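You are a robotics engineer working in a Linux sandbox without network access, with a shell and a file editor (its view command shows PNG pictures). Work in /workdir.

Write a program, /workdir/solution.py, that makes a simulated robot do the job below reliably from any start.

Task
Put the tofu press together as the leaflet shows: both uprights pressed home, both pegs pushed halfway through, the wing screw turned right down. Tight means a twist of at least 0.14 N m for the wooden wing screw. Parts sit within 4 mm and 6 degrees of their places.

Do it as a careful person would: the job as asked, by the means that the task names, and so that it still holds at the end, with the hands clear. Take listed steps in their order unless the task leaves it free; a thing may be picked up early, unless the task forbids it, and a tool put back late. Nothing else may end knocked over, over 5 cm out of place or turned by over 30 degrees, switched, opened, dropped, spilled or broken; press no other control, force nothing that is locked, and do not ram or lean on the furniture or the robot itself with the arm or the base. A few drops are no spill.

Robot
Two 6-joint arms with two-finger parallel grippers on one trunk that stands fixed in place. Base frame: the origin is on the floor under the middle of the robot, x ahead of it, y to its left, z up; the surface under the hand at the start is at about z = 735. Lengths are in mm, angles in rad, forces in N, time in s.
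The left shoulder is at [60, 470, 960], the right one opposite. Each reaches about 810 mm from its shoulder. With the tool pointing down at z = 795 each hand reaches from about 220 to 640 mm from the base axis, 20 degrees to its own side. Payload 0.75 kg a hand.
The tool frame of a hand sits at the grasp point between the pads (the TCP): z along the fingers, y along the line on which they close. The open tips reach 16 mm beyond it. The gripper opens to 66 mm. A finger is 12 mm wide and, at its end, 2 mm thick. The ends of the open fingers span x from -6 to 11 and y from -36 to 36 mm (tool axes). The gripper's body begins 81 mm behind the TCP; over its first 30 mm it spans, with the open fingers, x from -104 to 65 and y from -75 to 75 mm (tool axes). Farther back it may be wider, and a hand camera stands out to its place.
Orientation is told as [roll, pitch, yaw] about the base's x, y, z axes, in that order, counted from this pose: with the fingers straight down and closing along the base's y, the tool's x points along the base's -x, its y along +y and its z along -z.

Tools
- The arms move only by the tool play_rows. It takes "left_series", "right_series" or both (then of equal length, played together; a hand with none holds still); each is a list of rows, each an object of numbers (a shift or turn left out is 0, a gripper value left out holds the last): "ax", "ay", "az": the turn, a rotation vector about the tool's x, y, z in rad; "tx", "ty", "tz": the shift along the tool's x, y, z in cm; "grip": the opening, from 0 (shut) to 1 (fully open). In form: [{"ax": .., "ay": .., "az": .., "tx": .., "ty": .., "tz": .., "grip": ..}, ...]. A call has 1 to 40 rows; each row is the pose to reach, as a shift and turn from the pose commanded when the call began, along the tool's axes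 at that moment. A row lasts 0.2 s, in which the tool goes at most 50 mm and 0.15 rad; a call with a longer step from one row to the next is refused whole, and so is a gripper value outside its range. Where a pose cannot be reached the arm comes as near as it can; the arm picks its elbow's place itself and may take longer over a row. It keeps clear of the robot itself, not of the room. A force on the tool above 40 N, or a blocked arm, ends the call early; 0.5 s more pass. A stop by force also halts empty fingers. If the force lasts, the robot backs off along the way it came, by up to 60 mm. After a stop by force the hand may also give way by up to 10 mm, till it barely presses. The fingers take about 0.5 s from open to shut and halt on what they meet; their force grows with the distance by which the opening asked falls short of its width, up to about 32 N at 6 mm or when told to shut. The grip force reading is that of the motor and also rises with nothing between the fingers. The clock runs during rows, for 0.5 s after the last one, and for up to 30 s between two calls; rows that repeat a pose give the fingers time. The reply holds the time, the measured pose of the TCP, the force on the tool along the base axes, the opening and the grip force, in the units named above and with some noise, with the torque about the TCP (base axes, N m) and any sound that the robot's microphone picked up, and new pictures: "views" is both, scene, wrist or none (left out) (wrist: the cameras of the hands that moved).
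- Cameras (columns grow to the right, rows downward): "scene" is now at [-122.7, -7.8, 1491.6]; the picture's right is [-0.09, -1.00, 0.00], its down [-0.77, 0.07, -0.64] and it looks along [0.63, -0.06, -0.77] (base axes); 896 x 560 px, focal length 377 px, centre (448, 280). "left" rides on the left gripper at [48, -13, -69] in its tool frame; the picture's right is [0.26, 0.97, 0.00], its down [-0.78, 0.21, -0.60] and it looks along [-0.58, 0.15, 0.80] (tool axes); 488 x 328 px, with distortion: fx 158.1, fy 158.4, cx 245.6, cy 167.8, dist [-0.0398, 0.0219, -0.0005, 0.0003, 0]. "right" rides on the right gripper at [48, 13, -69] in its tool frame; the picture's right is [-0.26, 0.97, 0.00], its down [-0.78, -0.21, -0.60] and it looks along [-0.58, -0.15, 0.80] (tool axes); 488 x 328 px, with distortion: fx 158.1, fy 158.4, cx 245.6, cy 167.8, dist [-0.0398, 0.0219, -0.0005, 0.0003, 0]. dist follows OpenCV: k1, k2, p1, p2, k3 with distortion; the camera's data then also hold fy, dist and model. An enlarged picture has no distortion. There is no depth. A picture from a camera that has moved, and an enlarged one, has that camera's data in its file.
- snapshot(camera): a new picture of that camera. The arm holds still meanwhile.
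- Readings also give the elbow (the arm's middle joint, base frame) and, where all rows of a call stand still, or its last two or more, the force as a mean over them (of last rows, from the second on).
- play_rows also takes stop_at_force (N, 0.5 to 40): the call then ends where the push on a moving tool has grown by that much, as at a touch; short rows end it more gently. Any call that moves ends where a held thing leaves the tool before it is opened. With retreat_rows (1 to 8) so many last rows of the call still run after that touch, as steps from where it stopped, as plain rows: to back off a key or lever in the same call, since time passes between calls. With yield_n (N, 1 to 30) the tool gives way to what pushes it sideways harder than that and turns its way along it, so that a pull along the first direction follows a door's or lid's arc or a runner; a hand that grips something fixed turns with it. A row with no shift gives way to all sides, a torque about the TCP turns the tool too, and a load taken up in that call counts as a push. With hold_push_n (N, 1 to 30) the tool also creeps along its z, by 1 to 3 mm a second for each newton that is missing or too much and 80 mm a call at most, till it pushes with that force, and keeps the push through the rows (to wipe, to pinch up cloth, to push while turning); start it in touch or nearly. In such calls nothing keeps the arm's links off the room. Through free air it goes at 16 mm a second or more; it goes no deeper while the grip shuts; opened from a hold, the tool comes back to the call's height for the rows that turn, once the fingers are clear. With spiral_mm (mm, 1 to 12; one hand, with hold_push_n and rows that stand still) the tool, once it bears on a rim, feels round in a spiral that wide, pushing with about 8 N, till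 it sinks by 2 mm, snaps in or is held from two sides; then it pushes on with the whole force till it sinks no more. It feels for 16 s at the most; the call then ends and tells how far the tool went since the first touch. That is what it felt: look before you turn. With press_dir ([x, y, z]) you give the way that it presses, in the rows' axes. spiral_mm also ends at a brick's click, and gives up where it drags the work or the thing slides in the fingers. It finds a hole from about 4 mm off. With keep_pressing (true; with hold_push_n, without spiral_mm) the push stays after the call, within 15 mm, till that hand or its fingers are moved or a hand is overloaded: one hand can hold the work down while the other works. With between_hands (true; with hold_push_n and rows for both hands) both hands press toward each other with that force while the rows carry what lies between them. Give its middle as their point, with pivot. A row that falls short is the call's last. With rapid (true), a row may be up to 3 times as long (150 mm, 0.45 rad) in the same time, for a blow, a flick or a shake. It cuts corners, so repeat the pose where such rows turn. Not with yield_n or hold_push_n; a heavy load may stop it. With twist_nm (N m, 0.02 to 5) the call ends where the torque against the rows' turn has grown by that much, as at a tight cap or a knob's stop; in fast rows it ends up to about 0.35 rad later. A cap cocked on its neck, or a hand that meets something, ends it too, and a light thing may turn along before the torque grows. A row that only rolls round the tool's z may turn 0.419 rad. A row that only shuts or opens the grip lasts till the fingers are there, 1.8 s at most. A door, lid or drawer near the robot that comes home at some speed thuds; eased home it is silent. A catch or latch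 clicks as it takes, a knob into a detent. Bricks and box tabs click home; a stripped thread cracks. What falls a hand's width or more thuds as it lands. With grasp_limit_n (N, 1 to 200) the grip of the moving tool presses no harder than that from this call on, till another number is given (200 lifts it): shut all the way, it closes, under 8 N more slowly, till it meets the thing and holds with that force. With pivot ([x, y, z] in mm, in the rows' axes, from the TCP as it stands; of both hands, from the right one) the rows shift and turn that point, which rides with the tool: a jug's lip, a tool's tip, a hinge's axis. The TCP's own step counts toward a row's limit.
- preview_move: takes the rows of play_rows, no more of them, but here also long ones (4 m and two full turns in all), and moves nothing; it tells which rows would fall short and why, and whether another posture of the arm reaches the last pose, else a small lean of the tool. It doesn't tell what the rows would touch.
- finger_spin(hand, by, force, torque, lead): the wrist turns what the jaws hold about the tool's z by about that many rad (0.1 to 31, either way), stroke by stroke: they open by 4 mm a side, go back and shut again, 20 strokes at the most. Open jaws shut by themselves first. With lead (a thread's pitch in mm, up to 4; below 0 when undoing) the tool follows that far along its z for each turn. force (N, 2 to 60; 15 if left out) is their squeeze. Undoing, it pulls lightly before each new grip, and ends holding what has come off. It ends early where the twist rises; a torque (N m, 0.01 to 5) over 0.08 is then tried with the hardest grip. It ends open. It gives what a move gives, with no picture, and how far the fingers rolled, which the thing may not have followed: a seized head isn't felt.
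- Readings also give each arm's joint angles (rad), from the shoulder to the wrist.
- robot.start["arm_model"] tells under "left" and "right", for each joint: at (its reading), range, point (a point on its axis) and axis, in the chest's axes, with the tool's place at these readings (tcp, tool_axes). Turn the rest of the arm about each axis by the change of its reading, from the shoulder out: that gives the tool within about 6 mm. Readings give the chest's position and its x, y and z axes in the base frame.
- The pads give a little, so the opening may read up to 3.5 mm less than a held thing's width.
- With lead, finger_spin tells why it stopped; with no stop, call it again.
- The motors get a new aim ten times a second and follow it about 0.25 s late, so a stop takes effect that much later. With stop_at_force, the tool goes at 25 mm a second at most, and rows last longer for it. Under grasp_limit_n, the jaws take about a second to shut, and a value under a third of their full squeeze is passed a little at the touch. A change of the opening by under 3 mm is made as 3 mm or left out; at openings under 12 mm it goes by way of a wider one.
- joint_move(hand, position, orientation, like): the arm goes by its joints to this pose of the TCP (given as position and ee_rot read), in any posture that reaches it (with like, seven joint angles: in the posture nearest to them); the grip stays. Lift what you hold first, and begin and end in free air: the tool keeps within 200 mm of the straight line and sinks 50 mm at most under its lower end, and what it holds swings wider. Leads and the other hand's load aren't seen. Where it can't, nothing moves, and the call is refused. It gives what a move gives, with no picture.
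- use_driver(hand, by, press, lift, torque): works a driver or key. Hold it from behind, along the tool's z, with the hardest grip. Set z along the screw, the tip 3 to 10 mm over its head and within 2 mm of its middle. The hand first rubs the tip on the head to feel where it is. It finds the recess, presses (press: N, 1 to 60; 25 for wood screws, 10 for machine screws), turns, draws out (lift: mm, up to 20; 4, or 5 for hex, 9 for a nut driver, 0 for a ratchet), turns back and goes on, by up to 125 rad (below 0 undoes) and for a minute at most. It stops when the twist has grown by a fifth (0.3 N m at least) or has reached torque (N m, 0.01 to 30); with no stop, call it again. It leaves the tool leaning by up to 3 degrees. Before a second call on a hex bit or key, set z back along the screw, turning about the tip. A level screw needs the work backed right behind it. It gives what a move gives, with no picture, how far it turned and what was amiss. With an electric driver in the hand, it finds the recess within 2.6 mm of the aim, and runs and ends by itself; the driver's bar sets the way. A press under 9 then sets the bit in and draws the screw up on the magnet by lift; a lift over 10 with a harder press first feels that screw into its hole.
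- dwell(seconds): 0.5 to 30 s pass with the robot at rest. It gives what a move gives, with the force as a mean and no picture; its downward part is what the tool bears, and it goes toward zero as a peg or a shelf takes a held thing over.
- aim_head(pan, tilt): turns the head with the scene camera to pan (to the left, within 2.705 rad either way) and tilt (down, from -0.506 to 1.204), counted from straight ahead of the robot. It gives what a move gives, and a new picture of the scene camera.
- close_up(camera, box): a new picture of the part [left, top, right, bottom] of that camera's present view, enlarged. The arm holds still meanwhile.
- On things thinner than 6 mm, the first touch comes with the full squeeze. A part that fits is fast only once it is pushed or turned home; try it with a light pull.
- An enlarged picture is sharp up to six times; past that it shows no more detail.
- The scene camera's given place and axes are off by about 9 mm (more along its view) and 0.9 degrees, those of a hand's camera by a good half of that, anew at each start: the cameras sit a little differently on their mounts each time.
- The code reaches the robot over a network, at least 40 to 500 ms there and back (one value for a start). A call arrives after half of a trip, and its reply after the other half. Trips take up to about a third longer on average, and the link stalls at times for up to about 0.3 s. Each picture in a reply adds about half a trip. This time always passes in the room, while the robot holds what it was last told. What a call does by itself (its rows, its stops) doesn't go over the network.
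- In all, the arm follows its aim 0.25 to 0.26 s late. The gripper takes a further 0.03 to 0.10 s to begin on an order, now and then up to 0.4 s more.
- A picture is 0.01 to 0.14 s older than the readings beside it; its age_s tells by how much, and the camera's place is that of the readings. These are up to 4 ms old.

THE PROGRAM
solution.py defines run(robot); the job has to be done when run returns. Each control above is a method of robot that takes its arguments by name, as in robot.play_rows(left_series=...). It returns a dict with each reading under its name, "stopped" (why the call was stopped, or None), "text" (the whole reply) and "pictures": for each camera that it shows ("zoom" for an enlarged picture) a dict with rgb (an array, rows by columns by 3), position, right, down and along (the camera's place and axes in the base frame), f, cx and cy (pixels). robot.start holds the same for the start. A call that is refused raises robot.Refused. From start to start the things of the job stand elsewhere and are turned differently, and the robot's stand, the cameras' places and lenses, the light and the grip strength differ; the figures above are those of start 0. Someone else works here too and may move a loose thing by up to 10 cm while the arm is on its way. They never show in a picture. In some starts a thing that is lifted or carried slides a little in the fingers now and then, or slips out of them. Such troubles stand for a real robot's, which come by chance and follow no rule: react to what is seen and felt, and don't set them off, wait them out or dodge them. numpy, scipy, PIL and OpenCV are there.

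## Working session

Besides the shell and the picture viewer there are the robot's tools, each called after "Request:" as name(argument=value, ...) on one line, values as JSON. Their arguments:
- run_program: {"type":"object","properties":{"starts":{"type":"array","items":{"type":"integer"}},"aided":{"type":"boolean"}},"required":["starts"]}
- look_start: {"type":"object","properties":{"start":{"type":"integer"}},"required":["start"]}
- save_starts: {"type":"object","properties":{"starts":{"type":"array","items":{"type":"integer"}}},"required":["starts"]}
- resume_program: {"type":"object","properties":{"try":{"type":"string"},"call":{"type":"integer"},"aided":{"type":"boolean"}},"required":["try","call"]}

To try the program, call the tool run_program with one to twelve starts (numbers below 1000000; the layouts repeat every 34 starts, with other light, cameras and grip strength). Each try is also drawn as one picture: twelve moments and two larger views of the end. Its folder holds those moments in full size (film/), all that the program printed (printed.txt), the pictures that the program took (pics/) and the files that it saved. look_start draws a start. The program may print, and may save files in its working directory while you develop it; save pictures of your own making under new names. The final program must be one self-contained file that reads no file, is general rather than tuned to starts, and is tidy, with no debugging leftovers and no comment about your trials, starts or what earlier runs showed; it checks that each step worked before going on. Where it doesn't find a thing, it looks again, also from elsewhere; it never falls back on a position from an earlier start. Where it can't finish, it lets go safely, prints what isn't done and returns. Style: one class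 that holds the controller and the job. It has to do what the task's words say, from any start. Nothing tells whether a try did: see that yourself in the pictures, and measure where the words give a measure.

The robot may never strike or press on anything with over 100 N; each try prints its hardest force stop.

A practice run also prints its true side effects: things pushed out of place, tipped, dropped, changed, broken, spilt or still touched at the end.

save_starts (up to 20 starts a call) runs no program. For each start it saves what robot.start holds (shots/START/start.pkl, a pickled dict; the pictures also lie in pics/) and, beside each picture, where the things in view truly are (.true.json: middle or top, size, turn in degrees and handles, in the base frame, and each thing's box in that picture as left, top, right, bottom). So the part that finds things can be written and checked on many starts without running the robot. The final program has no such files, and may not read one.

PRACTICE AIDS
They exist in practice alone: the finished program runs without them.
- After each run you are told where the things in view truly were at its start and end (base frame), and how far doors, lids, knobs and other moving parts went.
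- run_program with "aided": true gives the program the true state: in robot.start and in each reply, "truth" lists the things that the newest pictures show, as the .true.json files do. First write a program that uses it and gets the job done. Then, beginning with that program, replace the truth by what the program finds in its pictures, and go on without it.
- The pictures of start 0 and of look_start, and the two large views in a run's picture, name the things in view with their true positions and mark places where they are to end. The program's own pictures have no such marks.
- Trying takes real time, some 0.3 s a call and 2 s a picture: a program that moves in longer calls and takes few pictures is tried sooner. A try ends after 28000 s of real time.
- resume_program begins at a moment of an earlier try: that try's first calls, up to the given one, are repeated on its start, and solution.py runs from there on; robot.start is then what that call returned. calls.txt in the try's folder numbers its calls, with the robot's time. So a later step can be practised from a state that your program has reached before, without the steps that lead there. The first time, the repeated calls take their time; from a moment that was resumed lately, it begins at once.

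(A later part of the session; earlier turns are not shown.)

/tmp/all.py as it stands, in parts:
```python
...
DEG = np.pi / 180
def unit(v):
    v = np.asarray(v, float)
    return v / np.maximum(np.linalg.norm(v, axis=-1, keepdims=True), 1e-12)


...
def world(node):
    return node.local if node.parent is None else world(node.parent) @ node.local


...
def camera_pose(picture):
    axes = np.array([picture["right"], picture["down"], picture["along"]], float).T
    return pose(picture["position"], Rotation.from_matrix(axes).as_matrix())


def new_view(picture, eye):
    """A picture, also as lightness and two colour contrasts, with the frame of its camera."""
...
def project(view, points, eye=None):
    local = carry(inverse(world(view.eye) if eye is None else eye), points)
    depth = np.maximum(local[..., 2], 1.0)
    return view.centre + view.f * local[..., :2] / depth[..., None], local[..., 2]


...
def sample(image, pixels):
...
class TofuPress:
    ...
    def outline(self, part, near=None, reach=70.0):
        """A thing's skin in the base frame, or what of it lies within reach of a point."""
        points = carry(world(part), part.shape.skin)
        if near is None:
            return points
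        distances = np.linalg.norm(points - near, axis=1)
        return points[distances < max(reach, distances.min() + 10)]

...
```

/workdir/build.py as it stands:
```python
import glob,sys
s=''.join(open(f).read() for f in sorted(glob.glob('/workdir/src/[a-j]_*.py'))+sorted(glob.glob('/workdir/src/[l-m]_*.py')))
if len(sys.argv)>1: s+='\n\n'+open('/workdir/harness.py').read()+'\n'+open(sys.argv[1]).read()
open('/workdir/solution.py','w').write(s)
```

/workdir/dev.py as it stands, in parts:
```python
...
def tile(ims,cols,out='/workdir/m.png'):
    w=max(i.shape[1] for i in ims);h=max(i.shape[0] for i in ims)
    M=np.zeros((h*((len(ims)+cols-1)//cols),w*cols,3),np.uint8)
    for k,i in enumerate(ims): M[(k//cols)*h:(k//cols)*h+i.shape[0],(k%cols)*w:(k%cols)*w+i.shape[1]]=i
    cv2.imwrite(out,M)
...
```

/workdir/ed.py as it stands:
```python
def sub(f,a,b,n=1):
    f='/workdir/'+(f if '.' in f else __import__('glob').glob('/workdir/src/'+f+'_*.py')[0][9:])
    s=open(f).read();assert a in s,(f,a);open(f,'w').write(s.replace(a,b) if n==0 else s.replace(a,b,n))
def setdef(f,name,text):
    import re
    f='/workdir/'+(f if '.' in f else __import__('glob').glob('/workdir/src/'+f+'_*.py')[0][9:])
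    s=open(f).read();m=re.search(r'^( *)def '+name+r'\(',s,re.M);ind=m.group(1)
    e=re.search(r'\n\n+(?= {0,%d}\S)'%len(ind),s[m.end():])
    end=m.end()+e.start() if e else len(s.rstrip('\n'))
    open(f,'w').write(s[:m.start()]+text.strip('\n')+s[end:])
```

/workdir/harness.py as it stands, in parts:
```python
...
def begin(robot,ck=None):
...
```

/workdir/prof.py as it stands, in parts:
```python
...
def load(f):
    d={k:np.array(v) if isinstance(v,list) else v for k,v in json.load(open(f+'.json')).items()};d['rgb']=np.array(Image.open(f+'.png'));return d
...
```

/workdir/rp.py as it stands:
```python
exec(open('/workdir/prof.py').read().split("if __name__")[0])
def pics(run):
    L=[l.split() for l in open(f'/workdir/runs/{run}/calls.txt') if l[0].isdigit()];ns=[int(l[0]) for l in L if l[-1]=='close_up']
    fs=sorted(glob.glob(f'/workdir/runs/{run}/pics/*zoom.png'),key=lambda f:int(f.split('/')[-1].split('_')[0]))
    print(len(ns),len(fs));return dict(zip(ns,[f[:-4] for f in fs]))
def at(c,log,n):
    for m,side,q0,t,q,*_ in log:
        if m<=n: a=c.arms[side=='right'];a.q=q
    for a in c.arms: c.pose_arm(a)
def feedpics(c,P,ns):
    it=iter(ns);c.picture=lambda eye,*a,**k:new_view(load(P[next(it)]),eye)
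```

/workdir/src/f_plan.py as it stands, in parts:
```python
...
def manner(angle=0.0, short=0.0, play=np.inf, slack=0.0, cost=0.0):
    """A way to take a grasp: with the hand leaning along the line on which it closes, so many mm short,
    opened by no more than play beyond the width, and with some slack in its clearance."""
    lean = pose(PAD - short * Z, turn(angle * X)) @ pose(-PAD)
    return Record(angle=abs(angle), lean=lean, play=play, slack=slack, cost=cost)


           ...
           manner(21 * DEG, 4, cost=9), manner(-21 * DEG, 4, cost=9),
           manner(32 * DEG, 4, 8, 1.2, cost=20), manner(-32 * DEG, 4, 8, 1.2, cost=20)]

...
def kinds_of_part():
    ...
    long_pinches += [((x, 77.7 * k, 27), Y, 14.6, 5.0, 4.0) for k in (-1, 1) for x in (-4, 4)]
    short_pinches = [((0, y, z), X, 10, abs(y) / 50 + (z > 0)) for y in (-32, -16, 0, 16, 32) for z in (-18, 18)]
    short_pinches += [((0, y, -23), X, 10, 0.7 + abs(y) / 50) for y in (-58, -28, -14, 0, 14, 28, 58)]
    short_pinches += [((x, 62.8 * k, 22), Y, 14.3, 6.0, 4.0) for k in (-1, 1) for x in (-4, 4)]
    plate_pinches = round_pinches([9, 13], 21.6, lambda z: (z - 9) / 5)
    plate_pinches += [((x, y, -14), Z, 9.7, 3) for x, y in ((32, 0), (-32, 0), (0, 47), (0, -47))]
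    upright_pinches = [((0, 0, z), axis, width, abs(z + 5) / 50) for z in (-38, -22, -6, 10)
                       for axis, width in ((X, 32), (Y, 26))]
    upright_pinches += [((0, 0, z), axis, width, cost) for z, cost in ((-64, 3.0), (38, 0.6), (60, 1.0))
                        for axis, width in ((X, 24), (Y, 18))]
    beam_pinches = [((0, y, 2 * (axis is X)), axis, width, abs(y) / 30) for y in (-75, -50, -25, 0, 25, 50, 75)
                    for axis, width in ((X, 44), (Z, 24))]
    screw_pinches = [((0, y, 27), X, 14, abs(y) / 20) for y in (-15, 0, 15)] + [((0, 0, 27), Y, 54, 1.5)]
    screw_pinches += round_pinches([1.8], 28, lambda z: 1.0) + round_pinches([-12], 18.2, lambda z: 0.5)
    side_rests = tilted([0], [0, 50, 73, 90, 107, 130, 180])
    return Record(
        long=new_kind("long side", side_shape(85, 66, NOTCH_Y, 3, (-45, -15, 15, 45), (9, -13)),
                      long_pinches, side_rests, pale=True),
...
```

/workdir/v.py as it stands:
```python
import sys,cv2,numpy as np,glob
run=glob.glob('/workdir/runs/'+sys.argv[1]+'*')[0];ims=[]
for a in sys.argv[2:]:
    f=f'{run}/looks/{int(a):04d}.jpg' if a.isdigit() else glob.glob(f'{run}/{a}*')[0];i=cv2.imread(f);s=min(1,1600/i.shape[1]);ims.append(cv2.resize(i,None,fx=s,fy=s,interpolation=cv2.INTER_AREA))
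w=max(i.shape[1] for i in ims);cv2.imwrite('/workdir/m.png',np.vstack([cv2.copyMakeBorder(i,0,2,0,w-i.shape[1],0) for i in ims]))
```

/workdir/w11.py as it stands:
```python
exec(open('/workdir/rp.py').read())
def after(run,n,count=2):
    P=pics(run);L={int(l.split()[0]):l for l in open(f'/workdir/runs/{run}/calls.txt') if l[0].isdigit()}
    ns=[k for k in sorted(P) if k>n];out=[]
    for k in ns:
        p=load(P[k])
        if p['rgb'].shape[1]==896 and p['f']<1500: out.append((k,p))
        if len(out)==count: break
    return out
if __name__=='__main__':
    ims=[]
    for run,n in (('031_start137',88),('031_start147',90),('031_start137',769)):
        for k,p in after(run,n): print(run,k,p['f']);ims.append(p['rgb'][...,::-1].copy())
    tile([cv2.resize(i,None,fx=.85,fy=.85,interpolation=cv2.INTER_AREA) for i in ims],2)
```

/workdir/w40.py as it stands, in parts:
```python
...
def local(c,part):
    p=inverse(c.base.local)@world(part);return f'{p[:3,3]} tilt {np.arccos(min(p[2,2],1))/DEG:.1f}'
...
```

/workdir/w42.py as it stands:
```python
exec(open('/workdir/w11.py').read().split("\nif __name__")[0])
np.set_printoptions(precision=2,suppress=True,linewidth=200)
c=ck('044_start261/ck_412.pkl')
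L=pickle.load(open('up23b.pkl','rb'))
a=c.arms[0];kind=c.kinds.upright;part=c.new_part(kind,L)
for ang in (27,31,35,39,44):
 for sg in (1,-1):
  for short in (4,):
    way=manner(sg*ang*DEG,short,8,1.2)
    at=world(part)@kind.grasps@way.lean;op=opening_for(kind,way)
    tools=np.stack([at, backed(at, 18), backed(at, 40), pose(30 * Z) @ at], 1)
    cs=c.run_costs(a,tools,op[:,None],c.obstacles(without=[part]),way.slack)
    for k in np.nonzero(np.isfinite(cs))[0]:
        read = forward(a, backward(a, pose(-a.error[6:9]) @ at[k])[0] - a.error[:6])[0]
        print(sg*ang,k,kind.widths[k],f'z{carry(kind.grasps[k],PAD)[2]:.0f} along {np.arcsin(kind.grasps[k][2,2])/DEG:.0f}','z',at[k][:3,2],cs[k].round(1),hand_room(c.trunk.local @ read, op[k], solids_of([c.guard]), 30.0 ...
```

```bash
cd /workdir; export OMP_NUM_THREADS=1 OPENBLAS_NUM_THREADS=1; cat > e.py <<'E'
from ed import *
sub('f','''manner(32 * DEG, 4, 8, 1.2, cost=20), manner(-32 * DEG, 4, 8, 1.2, cost=20)]''','''manner(35 * DEG, 2, 8, 1.2, cost=22), manner(-35 * DEG, 2, 8, 1.2, cost=22)]''')
sub('f','''    upright_pinches += [((0, 0, z), axis, width, cost) for z, cost in ((-64, 3.0), (38, 0.6), (60, 1.0))
                        for axis, width in ((X, 24), (Y, 18))]''','''    upright_pinches += [((0, 0, z), axis, width, z / 60) for z in (38, 60) for axis, width in ((X, 24), (Y, 18))]''')
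E
python3 e.py; python3 build.py; sed -i 's/for ang in (27,31,35,39,44)/for ang in (33,35,38)/; s/for short in (4,)/for short in (0,2,4)/; s/print(sg\*ang,k/print(sg*ang,short,k/' w42.py; python3 w42.py
```

```text
33 0 52 32.0 z-38 along 50 z [-0.41  0.51 -0.76] 2.6 9.1
33 0 520 24.0 z-64 along 30 z [-0.29  0.29 -0.91] 3.5 12.2
33 0 521 24.0 z-64 along 40 z [-0.35  0.41 -0.84] 1.8 12.6
33 0 522 24.0 z-64 along 50 z [-0.41  0.51 -0.76] 1.2 14.1
33 2 51 32.0 z-38 along 40 z [-0.35  0.41 -0.84] 3.2 7.8
33 2 52 32.0 z-38 along 50 z [-0.41  0.51 -0.76] 1.4 9.5
33 2 519 24.0 z-64 along 20 z [-0.24  0.17 -0.96] 1.7 9.4
33 2 520 24.0 z-64 along 30 z [-0.29  0.29 -0.91] 1.4 13.1
33 2 521 24.0 z-64 along 40 z [-0.35  0.41 -0.84] 1.2 12.9
33 2 522 24.0 z-64 along 50 z [-0.41  0.51 -0.76] 0.9 14.4
33 4 51 32.0 z-38 along 40 z [-0.35  0.41 -0.84] 1.5 8.2
33 4 52 32.0 z-38 along 50 z [-0.41  0.51 -0.76] 1.1 9.9
33 4 165 32.0 z-22 along 40 z [-0.35  0.41 -0.84] 2.6 5.2
33 4 166 32.0 z-22 along 50 z [-0.41  0.51 -0.76] 1.6 6.9
33 4 519 24.0 z-64 along 20 z [-0.24  0.17 -0.96] 1.1 8.8
33 4 520 24.0 z-64 along 30 z [-0.29  0.29 -0.91] 1.0 13.4
33 4 521 24.0 z-64 along 40 z [-0.35  0.41 -0.84] 0.9 13.3
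33 4 522 24.0 z-64 along 50 z [-0.41  0.51 -0.76] 0.8 14.8
-33 0 495 24.0 z-64 along 40 z [-0.35  0.41 -0.84] 4.6 11.9
-33 0 496 24.0 z-64 along 30 z [-0.29  0.29 -0.91] 3.8 11.4
-33 2 5 32.0 z-38 along 40 z [-0.35  0.41 -0.84] 4.7 6.8
-33 2 495 24.0 z-64 along 40 z [-0.35  0.41 -0.84] 4.1 12.4
-33 2 496 24.0 z-64 along 30 z [-0.29  0.29 -0.91] 2.0 11.0
-33 2 497 24.0 z-64 along 20 z [-0.24  0.17 -0.96] 1.9 6.9
-33 4 5 32.0 z-38 along 40 z [-0.35  0.41 -0.84] 3.7 6.5
-33 4 495 24.0 z-64 along 40 z [-0.35  0.41 -0.84] 4.1 13.0
-33 4 496 24.0 z-64 along 30 z [-0.29  0.29 -0.91] 1.6 10.5
-33 4 497 24.0 z-64 along 20 z [-0.24  0.17 -0.96] 1.6 6.4
35 0 521 24.0 z-64 along 40 z [-0.38  0.39 -0.84] 2.9 16.2
35 0 522 24.0 z-64 along 50 z [-0.44  0.49 -0.75] 1.4 17.7
35 2 52 32.0 z-38 along 50 z [-0.44  0.49 -0.75] 2.0 13.1
35 2 518 24.0 z-64 along 10 z [-0.23  0.02 -0.97] 2.5 6.7
35 2 519 24.0 z-64 along 20 z [-0.27  0.15 -0.95] 2.6 10.7
35 2 520 24.0 z-64 along 30 z [-0.32  0.28 -0.91] 2.0 15.1
35 2 521 24.0 z-64 along 40 z [-0.38  0.39 -0.84] 1.4 16.5
35 2 522 24.0 z-64 along 50 z [-0.44  0.49 -0.75] 1.0 18.0
35 4 51 32.0 z-38 along 40 z [-0.38  0.39 -0.84] 2.1 11.0
35 4 52 32.0 z-38 along 50 z [-0.44  0.49 -0.75] 1.3 13.5
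35 4 166 32.0 z-22 along 50 z [-0.44  0.49 -0.75] 3.1 10.5
35 4 518 24.0 z-64 along 10 z [-0.23  0.02 -0.97] 1.3 6.1
35 4 519 24.0 z-64 along 20 z [-0.27  0.15 -0.95] 1.3 10.2
35 4 520 24.0 z-64 along 30 z [-0.32  0.28 -0.91] 1.2 14.7
35 4 521 24.0 z-64 along 40 z [-0.38  0.39 -0.84] 1.0 16.9
35 4 522 24.0 z-64 along 50 z [-0.44  0.49 -0.75] 0.9 18.4
-35 0 495 24.0 z-64 along 40 z [-0.38  0.39 -0.84] 4.3 15.5
-35 2 495 24.0 z-64 along 40 z [-0.38  0.39 -0.84] 3.1 16.0
-35 2 496 24.0 z-64 along 30 z [-0.32  0.28 -0.91] 2.4 12.3
-35 2 497 24.0 z-64 along 20 z [-0.27  0.15 -0.95] 2.7 8.3
-35 2 498 24.0 z-64 along 10 z [-0.23  0.02 -0.97] 2.5 4.7
-35 4 5 32.0 z-38 along 40 z [-0.38  0.39 -0.84] 3.2 7.8
-35 4 495 24.0 z-64 along 40 z [-0.38  0.39 -0.84] 2.8 16.3
-35 4 496 24.0 z-64 along 30 z [-0.32  0.28 -0.91] 1.6 11.8
-35 4 497 24.0 z-64 along 20 z [-0.27  0.15 -0.95] 1.5 7.8
-35 4 498 24.0 z-64 along 10 z [-0.23  0.02 -0.97] 2.4 4.1
38 0 522 24.0 z-64 along 50 z [-0.48  0.46 -0.75] 2.1 23.0
38 2 521 24.0 z-64 along 40 z [-0.42  0.36 -0.83] 2.5 21.8
38 2 522 24.0 z-64 along 50 z [-0.48  0.46 -0.75] 1.3 23.4
38 4 52 32.0 z-38 along 50 z [-0.48  0.46 -0.75] 2.0 18.3
38 4 517 24.0 z-64 along -0 z [-0.24 -0.13 -0.96] 2.2 4.7
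38 4 518 24.0 z-64 along 10 z [-0.28  0.   -0.96] 2.1 8.2
38 4 519 24.0 z-64 along 20 z [-0.32  0.13 -0.94] 2.2 12.2
38 4 520 24.0 z-64 along 30 z [-0.37  0.25 -0.9 ] 1.8 16.7
38 4 521 24.0 z-64 along 40 z [-0.42  0.36 -0.83] 1.3 21.5
38 4 522 24.0 z-64 along 50 z [-0.48  0.46 -0.75] 1.0 23.7
-38 2 495 24.0 z-64 along 40 z [-0.42  0.36 -0.83] 3.3 18.7
-38 4 495 24.0 z-64 along 40 z [-0.42  0.36 -0.83] 2.3 18.3
-38 4 496 24.0 z-64 along 30 z [-0.37  0.25 -0.9 ] 2.0 13.9
-38 4 497 24.0 z-64 along 20 z [-0.32  0.13 -0.94] 2.2 9.9
-38 4 498 24.0 z-64 along 10 z [-0.28  0.   -0.96] 2.1 6.3
```

```bash
cd /workdir; cat > e.py <<'E'
from ed import *
sub('f','''manner(35 * DEG, 2, 8, 1.2, cost=22), manner(-35 * DEG, 2, 8, 1.2, cost=22)]''','''manner(33 * DEG, 4, 8, 1.2, cost=22), manner(-33 * DEG, 4, 8, 1.2, cost=22)]''')
E
python3 e.py; cat > x8.py <<'E'
def run(robot):
    c=begin(robot,'044_start261/ck_352.pkl');c.until='right upright';c.ntr=7;c.run()
E
python3 build.py x8.py
```

```text
(no output)
```

Request:
resume_program(try="044_start261", call=352)

```text
start 261: the program ran to its end; ended at 838 s after 109 calls; force stops 0; side effects: none; picture: runs/046_start261/film.png
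truly, at the start (base frame, mm): long mould side middle [525.0, 270.0, 780.0], turned -90.0 degrees; short mould side middle [410.0, 270.0, 777.0], turned -90.0 degrees; locking peg middle [285.0, -230.0, 761.0], turned -90.0 degrees; long mould side middle [470.0, 270.0, 780.0], turned -90.0 degrees; short mould side middle [355.0, 270.0, 777.0], turned -90.0 degrees; locking peg middle [285.0, -285.0, 761.0], turned -90.0 degrees; pressing plate middle [404.0, -261.0, 766.0], turned -90.0 degrees; pressure block middle [236.0, -414.0, 775.0], turned -77.0 degrees; press beam middle [518.0, -335.0, 759.0], turned -90.0 degrees; press upright middle [240.0, 415.0, 760.0], turned 103.0 degrees; press upright middle [205.0, 333.0, 755.0], turned 173.0 degrees; wooden wing screw middle [388.0, -478.0, 762.0], turned -1.0 degrees; tea cloth middle [663.0, 405.0, 754.0], its own corners [[698.0, 460.0, 736.0], [685.0, 341.0, 736.0], [648.0, 419.0, 776.0], [651.0, 518.0, 736.0]], 24% lying open; six-dot tile middle [453.0, 660.0, 740.0], turned 1.0 degrees; one-dot tile middle [422.0, 660.0, 740.0], turned 1.0 degrees; six-dot tile middle [483.0, 660.0, 740.0], turned 1.0 degrees
truly, at the end (base frame, mm): long mould side middle [390.0, -30.0, 798.0], turned -90.0 degrees; short mould side middle [440.0, -95.0, 801.0], turned -180.0 degrees; locking peg middle [285.0, -230.0, 761.0], turned -90.0 degrees; long mould side middle [490.0, -29.0, 798.0], turned -90.0 degrees; short mould side middle [440.0, 36.0, 801.0], turned -180.0 degrees; locking peg middle [285.0, -285.0, 761.0], turned -90.0 degrees; pressing plate middle [440.0, -28.0, 790.0], turned 90.0 degrees; pressure block middle [439.0, -29.0, 809.0], turned 88.0 degrees; press beam middle [518.0, -335.0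, 759.0], turned -90.0 degrees; press upright middle [440.0, 79.0, 824.0], turned 91.0 degrees; press upright middle [441.0, -137.0, 824.0], turned 90.0 degrees; wooden wing screw middle [388.0, -478.0, 762.0], turned -1.0 degrees; tofu press base middle [440.0, -29.0, 759.0], turned -90.0 degrees; tofu press board middle [390.0, -30.0, 753.0], turned -90.0 degrees; tofu press leaflet middle [710.0, -30.0, 868.0], turned -90.0 degrees; four-dot tile middle [300.0, 660.0, 740.0], turned -1.0 degrees
left arm was stopped: stopped in row 6 (left hand): the held thing left the tool; the commanded pose is now the measured one
== ck 379 trouble t=677.7 real=72
  forget upright
  best_match 383 base 0.84
  find 383 upright NONE
  look 386 all 0.75 base 0.89 0.5/0.2 | tool 0.7/0.1
  find 389 upright [197.4 315.  753.2] [-0.5  0.8 -0.1] 0.90
  plan upright left cost 15.2 way 4 direct False w32.0 pad [  0.   0. -38.] tilt 43 (0.2s)
  look 395 all 0.89 base 0.00 0.0/0.0 | tool 0.7/0.2 | upright 2.0/0.4 0.87
  look 398 all 0.90 base 0.00 0.0/0.0 | tool 0.2/0.1 | upright 0.1/0.0 0.89
  settle 402 x4 True tol 1.0 miss 0.8
  grasp 403 left w32.0 gap 31.0 F28.0 tilt 40
  look 406 all 0.86 base 0.00 0.0/0.0 | tool 0.3/0.1 | upright 13.1/19.6 0.79
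  meet cost 8.0 w32.0 pad [ 0.  0. -6.] at [311.9  23.8 886.8] (0.4s)
  look 413 all 0.87 base 0.93 0.3/0.1 | tool 1.7/0.1 | tool 0.9/0.2 | upright 3.6/3.9 0.95
  look 417 all 0.87 base 0.90 0.1/0.0 | tool 0.5/0.2 | tool 0.2/0.1 | upright 0.1/0.0 0.94
  grasp 419 right w32.0 gap 31.0 F28.0 tilt 67
== ck 423 fetched t=776.1 real=203
  look 427 all 0.87 base 0.97 0.1/0.1 | tool 1.4/0.3 | upright 0.8/0.8 0.94
  settle 429 x2 False tol 0.5 miss 2.9
  look 431 all 0.87 base 0.98 0.0/0.0 | tool 0.2/0.1 | upright 0.1/0.1 0.94
  feed 439 20.5/0.3 17.4/0.5 16.8/1.1 16.4/0.9 16.4/0.7 16.3/0.8 16.2/1.2 F [-6.5 -4.5 11.6]
  look 441 all 0.87 base 0.91 0.4/0.1 | tool 0.4/0.1 | upright 0.4/0.8 0.93
  settle 445 x3 True tol 0.5 miss 0.5
  feed 448 21.1/0.3 19.3/0.1 16.1/0.1 11.5/0.2 F [-7.3 -2.9  5.1]
  look 450 all 0.87 base 0.96 0.1/0.0 | tool 0.2/0.1 | upright 0.2/0.1 0.93
  feed 452 11.7/0.2 2.1/0.7 1.7/0.5 F [-8.3 -2.4  8.5]
  look 454 all 0.87 base 0.95 0.2/0.0 | tool 0.1/0.0 | upright 0.0/0.1 0.93
   SOUND 457 heard: snap
 held right upright: out 0.1 lag 0.1 aside 0.6 askew 0.3
  look 461 all 0.87 base 0.95 0.4/0.1 | tool 0.6/0.2 | upright 1.0/0.3 0.94
 DONE right upright: out 0.6 lag 0.7 aside 0.3 askew 0.3
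== ck 461  t=836.9 real=302
 END far long side: out -0.8 lag -0.5 aside 0.4 askew 0.4
 END near long side: out -1.0 lag -0.8 aside 0.9 askew 0.2
 END left short side: out -0.8 lag -0.7 aside 0.3 askew 0.7
 END right short side: out -0.6 lag -0.5 aside 0.8 askew 0.5
 END plate: out -0.7 lag 0.1 aside 1.1 askew 0.9
 END block: out -1.6 lag -1.5 aside 0.5 askew 0.2
 END left upright: out -0.3 lag -0.3 aside 0.2 askew 0.5
 END right upright: out 0.6 lag 0.7 aside 0.3 askew 0.3
base [441.5 -18.6 771. ] 0.5 t=836.9 calls 461 real=302
```

```bash
cd /workdir; head -18 runs/046_start261/printed.txt; grep -hE "^  look .* upright [0-9.]+/[0-9.]+" runs/04*/printed.txt runs/03[69]*/printed.txt | awk '{for(i=1;i<=NF;i++) if($i=="upright"){split($(i+1),a,"/"); if(a[2]>8) print}}' | head -20
```

```text
## right upright
right upright: no upright is in sight that could be taken
== ck 352 trouble t=0 real=2
  best_match 357 base 0.84
  find 357 upright NONE
  look 360 all 0.75 base 0.89 0.6/0.2 | tool 0.4/0.1
  find 363 upright [201.5 342.9 754.3] [-0.2  1.  -0.1] 0.91
  plan upright left cost 34.2 way 22 direct False w32.0 pad [  0.   0. -38.] tilt 49 (0.5s)
  look 369 all 0.93 base 0.00 0.0/0.0 | tool 0.9/0.2 | upright 1.5/0.4 0.93
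  look 372 all 0.92 base 0.00 0.0/0.0 | tool 0.2/0.1 | upright 0.1/0.0 0.92
  grasp 375 left w32.0 gap 31.2 F27.6 tilt 41
  look 378 all 0.82 base 0.00 0.0/0.0 | tool 0.8/0.1 | upright 13.4/21.2 0.77
  meet cost 8.0 w32.0 pad [ 0.  0. -6.] at [311.9  23.8 886.8] (0.5s)
   STOPPED 379 play_rows stopped in row 6 (left hand): the held thing left the tool; the commanded pose is now the measured one
right upright: the left arm was stopped: stopped in row 6 (left hand): the held thing left the tool; the commanded pose is now the measured one
== ck 379 trouble t=677.7 real=72
  forget upright
  best_match 383 base 0.84
  look 317 all 0.89 base 0.00 0.0/0.0 | tool 0.0/0.0 | upright 11.5/29.4 0.89
  look 321 all 0.89 base 0.00 0.0/0.0 | tool 0.2/0.0 | upright 11.1/29.4 0.89
  look 378 all 0.82 base 0.00 0.0/0.0 | tool 0.8/0.1 | upright 13.4/21.2 0.77
  look 406 all 0.86 base 0.00 0.0/0.0 | tool 0.3/0.1 | upright 13.1/19.6 0.79
  look 355 all 0.93 base 0.39 0.0/0.0 | tool 0.4/0.2 | upright 30.1/9.7 0.94
```

```bash
cd /workdir; python3 v.py 046_start261 378 406; grep -n -A3 "grasp" runs/043_start261/printed.txt | grep -E "grasp|look" | cut -c1-120 | head -40
```

```text
20:  grasp 43 left w10.0 gap 9.2 F27.9 tilt 50
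21-  look 46 all 0.91 base 0.94 0.0/0.0 | tool 0.4/0.1 | long side 0.5/0.5 0.88
23-  look 50 all 0.88 base 0.90 0.0/0.0 | tool 1.9/0.2 | long side 0.9/0.2 0.87
37:  grasp 76 left w10.0 gap 9.2 F27.7 tilt 30
38-  look 79 all 0.87 base 0.99 0.0/0.0 | tool 0.3/0.2 | long side 0.7/1.4 0.84
40-  look 82 all 0.90 base 0.96 0.1/0.0 | tool 0.9/0.2 | long side 0.9/0.3 0.87
55:  grasp 110 left w10.0 gap 9.0 F27.7 tilt 30
56-  look 113 all 0.85 base 0.77 0.0/0.0 | tool 0.3/0.1 | short side 0.9/1.0 0.83
58-  look 116 all 0.92 base 0.99 0.0/0.0 | tool 0.5/0.2 | long side 0.1/0.1 0.87 | long side 0.1/0.0 0.90 | short side 3
75:  grasp 156 left w10.0 gap 9.0 F28.3 tilt 50
76-  look 159 all 0.90 base 0.99 0.0/0.0 | tool 0.2/0.2 | short side 0.5/1.1 0.86
78-  look 165 all 0.86 base 0.83 0.1/0.0 | tool 0.7/0.3 | tool 0.8/0.3 | short side 0.9/0.2 0.84
81:  grasp 172 right w10.0 gap 9.0 F27.9 tilt 48
83-  look 179 all 0.93 base 0.96 0.0/0.0 | tool 0.6/0.1 | long side 0.2/0.1 0.95 | long side 0.1/0.1 0.94 | short side 0
101:  grasp 217 right w21.6 gap 20.8 F28.0 tilt 20
102-  look 220 all 0.93 base 0.98 0.0/0.0 | tool 0.5/0.1 | plate 0.3/0.4 0.96
104-  look 224 all 0.94 base 0.98 0.1/0.0 | tool 1.9/0.2 | plate 1.4/3.5 0.86
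119:  grasp 263 right w44.0 gap 43.0 F28.6 tilt 20
120-  look 266 all 0.97 base 0.00 0.0/0.0 | tool 0.1/0.0 | block 0.4/0.6 0.99
122-  look 270 all 0.88 base 0.98 0.0/0.0 | tool 1.2/0.3 | plate 0.1/0.1 0.98 | block 0.1/0.5 0.96
139:  grasp 314 left w32.0 gap 31.0 F27.6 tilt 40
140-  look 317 all 0.89 base 0.00 0.0/0.0 | tool 0.0/0.0 | upright 11.5/29.4 0.89
142-  look 320 all 0.84 base 0.96 0.1/0.0 | tool 1.8/0.3 | upright 2.5/1.6 0.92
```

View /workdir/runs/046_start261/looks/0378.jpg

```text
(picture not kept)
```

```bash
cd /workdir; python3 v.py 044_start261 315 321
```

```text
(no output)
```

View /workdir/m.png

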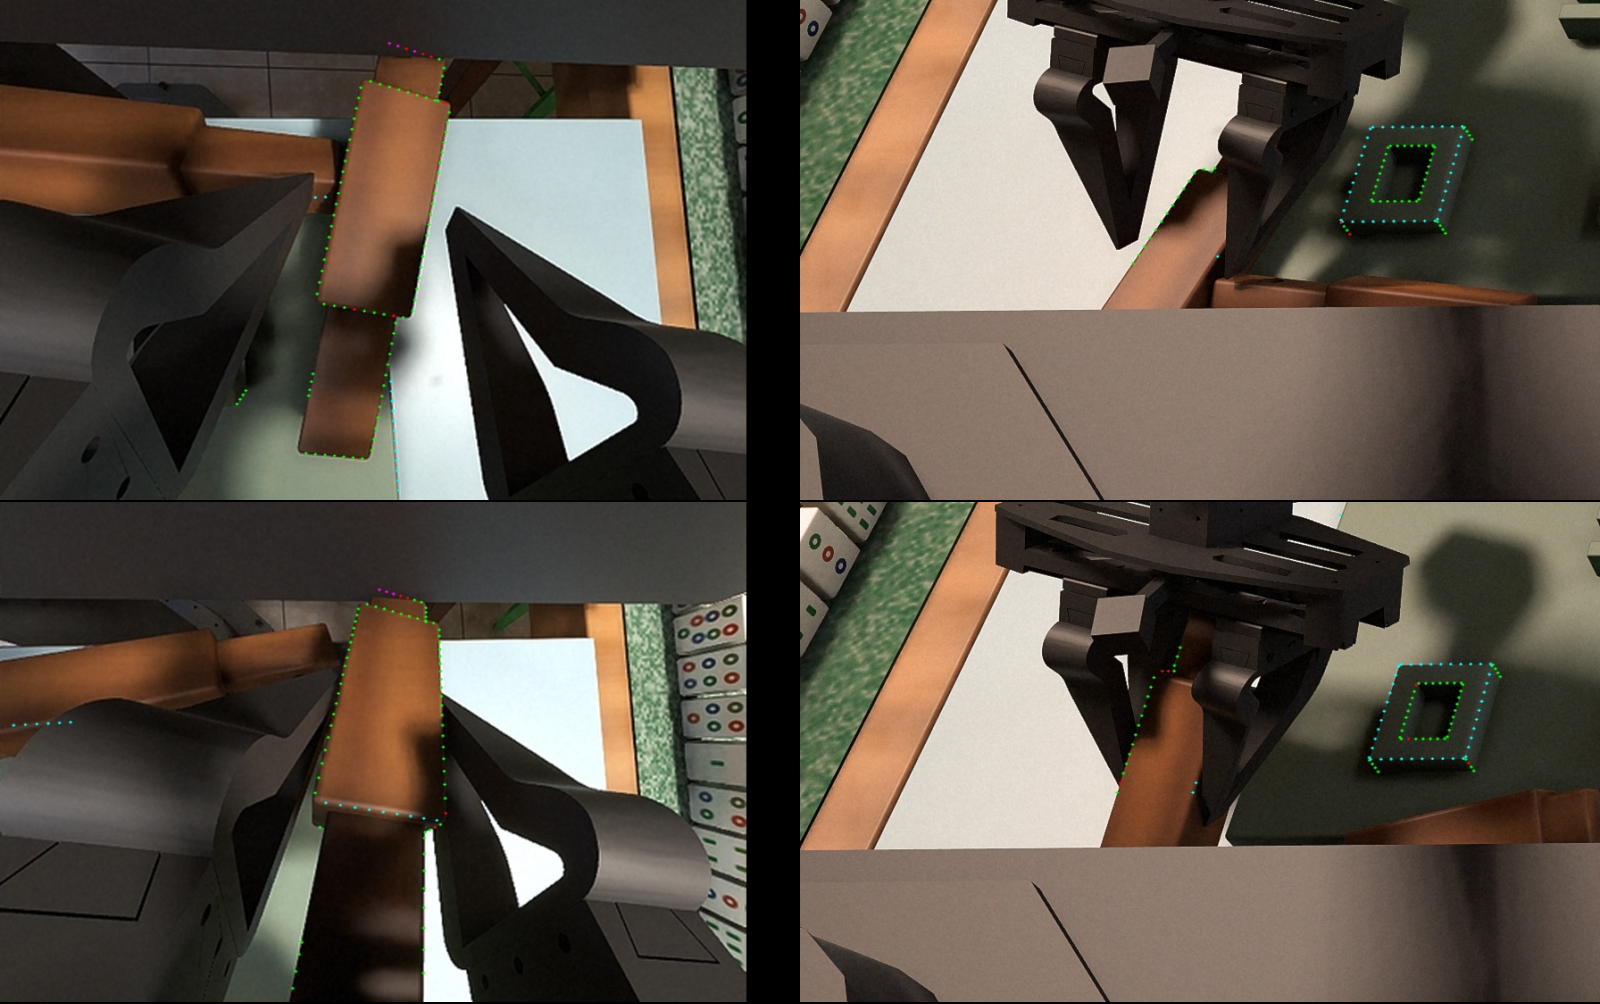

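```bash
cd /workdir; export OMP_NUM_THREADS=1 OPENBLAS_NUM_THREADS=1; python3 build.py; cat > w44.py <<'E'
exec(open('/workdir/w11.py').read().split("\nif __name__")[0])
np.set_printoptions(precision=1,suppress=True,linewidth=200)
def PP(run,n0):
    L=[l.split() for l in open(f'/workdir/runs/{run}/calls.txt') if l[0].isdigit()];ns=[int(l[0]) for l in L if l[-1]=='close_up' and int(l[0])>n0]
    fs=sorted(glob.glob(f'/workdir/runs/{run}/pics/*zoom.png'),key=lambda f:int(f.split('/')[-1].split('_')[0]))
    return dict(zip(ns[::-1],[f[:-4] for f in fs[::-1]]))
rows=[]
for run,n0,k,items in (('044_start261',252,321,[(314,[(0,41),(746,68)],500),(320,[(0,100),(746,103)],500)]),('046_start261',352,379,[(371,[(0,490),(465,85)],560),(377,[(100,465),(680,0)],560)])):
    c=ck(f'{run}/ck_{k}.pkl');a=c.arms[0];P=PP(run,n0)
    if a.held: print('held min x',c.outline(a.held)[c.outline(a.held)[:,0].argmin()], c.trunk.local[:3,3])
    for n,px,h in items:
        at(c,c.log,n);p=load(P[n]);v=new_view(p,a.eye);E=world(a.eye);s=p['rgb'].shape[0]/h
        for u in px:
            d=E[:3,:3]@np.r_[(np.array(u)*s-[p['cx'],p['cy']])/p['f'],1]
            print(n,E[:3,3],unit(d)*100,[round(E[2,3]+(x-E[0,3])*d[2]/d[0],1) for x in (150,165,180)])
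E
python3 w44.py
```

```text
held min x [166.6 429.4 771. ] [ 3.   8.6 -0.8]
314 [240.1 409.4 870. ] [-44.3 -59.9 -66.6] [np.float64(734.6), np.float64(757.1), np.float64(779.7)]
314 [240.1 409.4 870. ] [-32.6  82.7 -45.8] [np.float64(743.5), np.float64(764.5), np.float64(785.6)]
320 [227.2 412.4 882.8] [-30.4 -67.5 -67.2] [np.float64(712.2), np.float64(745.4), np.float64(778.5)]
320 [227.2 412.4 882.8] [-22.4  87.2 -43.6] [np.float64(732.5), np.float64(761.7), np.float64(790.9)]
held min x [174.8 335.  784.7] [ 2.9  8.5 -0.8]
371 [222.4 271.6 872.9] [-31.4 -35.  -88.3] [np.float64(669.6), np.float64(711.8), np.float64(753.9)]
371 [222.4 271.6 872.9] [-29.2  60.5 -74.1] [np.float64(689.4), np.float64(727.4), np.float64(765.5)]
377 [214.5 282.9 880. ] [-28.1 -42.5 -86. ] [np.float64(682.8), np.float64(728.7), np.float64(774.6)]
377 [214.5 282.9 880. ] [-18.9  84.8 -49.5] [np.float64(711.5), np.float64(750.7), np.float64(789.9)]
```

```bash
cd /workdir; export OMP_NUM_THREADS=1 OPENBLAS_NUM_THREADS=1; cat > w44.py <<'E'
exec(open('/workdir/w11.py').read().split("\nif __name__")[0])
np.set_printoptions(precision=1,suppress=True,linewidth=200)
def PP(run,n0):
    L=[l.split() for l in open(f'/workdir/runs/{run}/calls.txt') if l[0].isdigit()];ns=[int(l[0]) for l in L if l[-1]=='close_up' and int(l[0])>n0]
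    fs=sorted(glob.glob(f'/workdir/runs/{run}/pics/*zoom.png'),key=lambda f:int(f.split('/')[-1].split('_')[0]))
    return dict(zip(ns[::-1],[f[:-4] for f in fs[::-1]]))
ims=[]
for run,n0,k,items in (('044_start261',252,321,[311,314,320]),('046_start261',352,379,[368,371,377])):
    c=ck(f'{run}/ck_{k}.pkl');a=c.arms[0];P=PP(run,n0)
    for n in items:
        at(c,c.log,n);p=load(P[n]);v=new_view(p,a.eye);E=world(a.eye);im=cv2.convertScaleAbs(p['rgb'][...,::-1],alpha=1.5).copy()
        print(n,E[:3,3],camera_pose(p)[:3,3],im.shape)
        for (x,z),col in (((151,780),(0,0,255)),((151,740),(0,255,0)),((170,770),(255,0,0)),((151,700),(0,255,255))):
            pts=np.array([(x,y,z) for y in range(150,600,4)],float);px,d=project(v,pts)[:2]
            for u,dd in zip(px,d):
                if dd>10 and abs(u).max()<3000: cv2.circle(im,tuple(int(t) for t in u),2,col,-1)
        ims.append(cv2.resize(im,(600,403),interpolation=cv2.INTER_AREA))
tile(ims,3)
E
python3 w44.py
```

```text
311 [252.2 406.9 889. ] [257.1 404.8 882.4] (327, 488, 3)
314 [240.1 409.4 870. ] [244.5 407.8 863.8] (327, 488, 3)
320 [227.2 412.4 882.8] [231.8 411.2 876.6] (327, 488, 3)
368 [229.6 257.6 887.4] [236.5 251.3 880.9] (327, 488, 3)
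371 [222.4 271.6 872.9] [230.4 265.9 866.3] (327, 488, 3)
377 [214.5 282.9 880. ] [222.1 277.8 873.3] (327, 488, 3)
```

View /workdir/m.png

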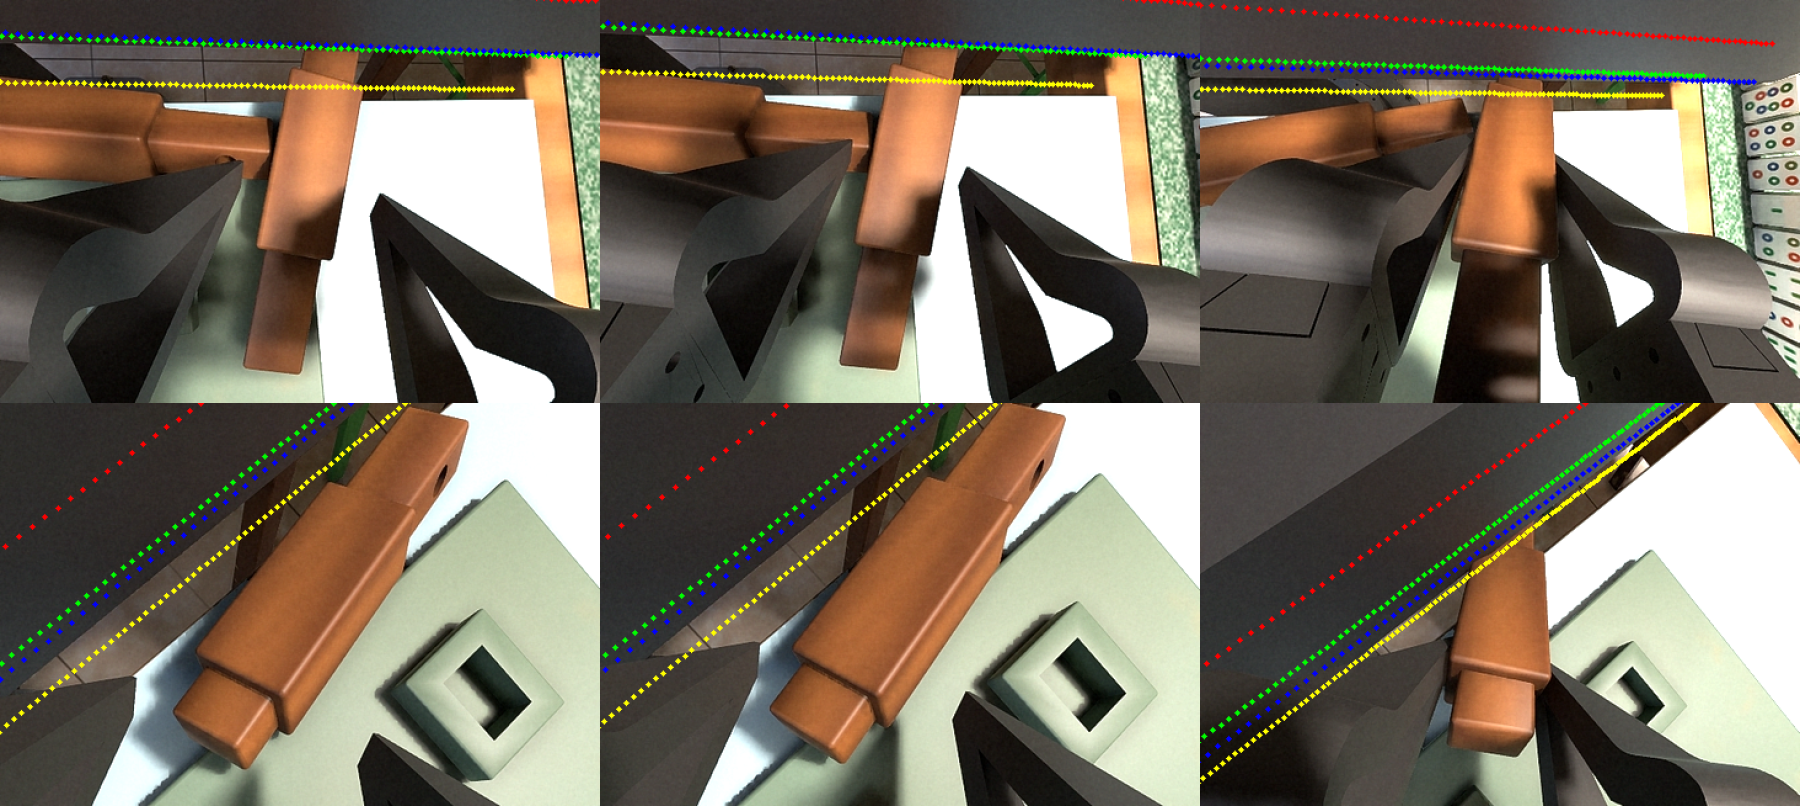

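```bash
cd /workdir; export OMP_NUM_THREADS=1 OPENBLAS_NUM_THREADS=1; cat > w45.py <<'E'
exec(open('/workdir/w11.py').read().split("\nif __name__")[0])
np.set_printoptions(precision=1,suppress=True,linewidth=200)
from scipy.signal import find_peaks
def PP(run,n0):
    L=[l.split() for l in open(f'/workdir/runs/{run}/calls.txt') if l[0].isdigit()];ns=[int(l[0]) for l in L if l[-1]=='close_up' and int(l[0])>n0]
    fs=sorted(glob.glob(f'/workdir/runs/{run}/pics/*zoom.png'),key=lambda f:int(f.split('/')[-1].split('_')[0]))
    return dict(zip(ns[::-1],[f[:-4] for f in fs[::-1]]))
for run,n0,k,items in (('044_start261',252,321,[311,314,320,321]),('046_start261',352,379,[361,362,363,368,371,372,377]),('046_start261',352,423,[394,397,405])):
    c=ck(f'{run}/ck_{k}.pkl');a=c.arms[0];P=PP(run,n0)
    for n in items:
        at(c,c.log,n);p=load(P[n]);eye=a.eye if p['rgb'].shape[1]<800 else c.head;v=new_view(p,eye);E=world(eye)
        g=cv2.GaussianBlur(np.log(p['rgb'].astype(np.float32).mean(2)+8),(0,0),0.8)
        th=np.arange(25,89,0.1);sc=[]
        for t in th:
            def pr(t):
                r=(E[2,3]-800)/np.sin(t*DEG);s=1 if eye is c.head else -1
                pts=np.array([(E[0,3]+s*r*np.cos(t*DEG),y,800) for y in range(100,640,4)],float);px,d=project(v,pts)[:2]
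                return px,(d>10)&((px>2)&(px<v.size-2)).all(1)
            dt=1.2/p['f']/DEG
            (p1,o1),(p2,o2)=pr(t-dt),pr(t+dt);o=o1&o2
            sc.append(abs(np.median(sample(g,p1[o])-sample(g,p2[o]))) if o.sum()>10 else 0)
        sc=np.array(sc);pk=find_peaks(sc,height=0.04,distance=8)[0]
        s=1 if eye is c.head else -1
        print(n,E[:3,3],[f'{th[i]:.1f}({sc[i]:.2f}) z@176={E[2,3]-s*(176-E[0,3])*np.tan(th[i]*DEG):.0f}' for i in pk])
E
python3 w45.py
```

```text
311 [252.2 406.9 889. ] ['56.2(0.27) z@176=775', '58.5(0.06) z@176=765', '64.1(0.08) z@176=732']
314 [240.1 409.4 870. ] ['56.1(0.09) z@176=775', '64.4(0.05) z@176=736', '65.2(0.13) z@176=731']
320 [227.2 412.4 882.8] ['65.8(0.06) z@176=769', '71.0(0.07) z@176=734']
321 [-121.1    0.2 1496.4] []
361 [ 296.3  115.7 1094.5] ['76.9(0.68) z@176=577']
362 [ 296.3  115.7 1094.5] ['71.6(1.31) z@176=733']
363 [ 296.3  115.7 1094.5] ['68.9(0.13) z@176=783', '71.6(0.06) z@176=733']
368 [229.6 257.6 887.4] ['64.6(0.24) z@176=775', '85.2(0.06) z@176=250']
371 [222.4 271.6 872.9] ['64.6(0.15) z@176=775']
372 [-121.1    0.1 1496.4] ['65.9(0.05) z@176=832']
377 [214.5 282.9 880. ] ['48.2(0.37) z@176=837', '75.7(0.08) z@176=729']
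394 [229.7 227.1 889. ] ['65.0(0.31) z@176=774', '84.1(0.06) z@176=369', '85.3(0.06) z@176=235']
397 [221.7 243.9 873.5] ['65.4(0.32) z@176=774']
405 [213.8 254.1 886.7] ['52.8(0.39) z@176=837', '70.6(0.06) z@176=779', '75.0(0.04) z@176=746', '76.3(0.26) z@176=732']
```

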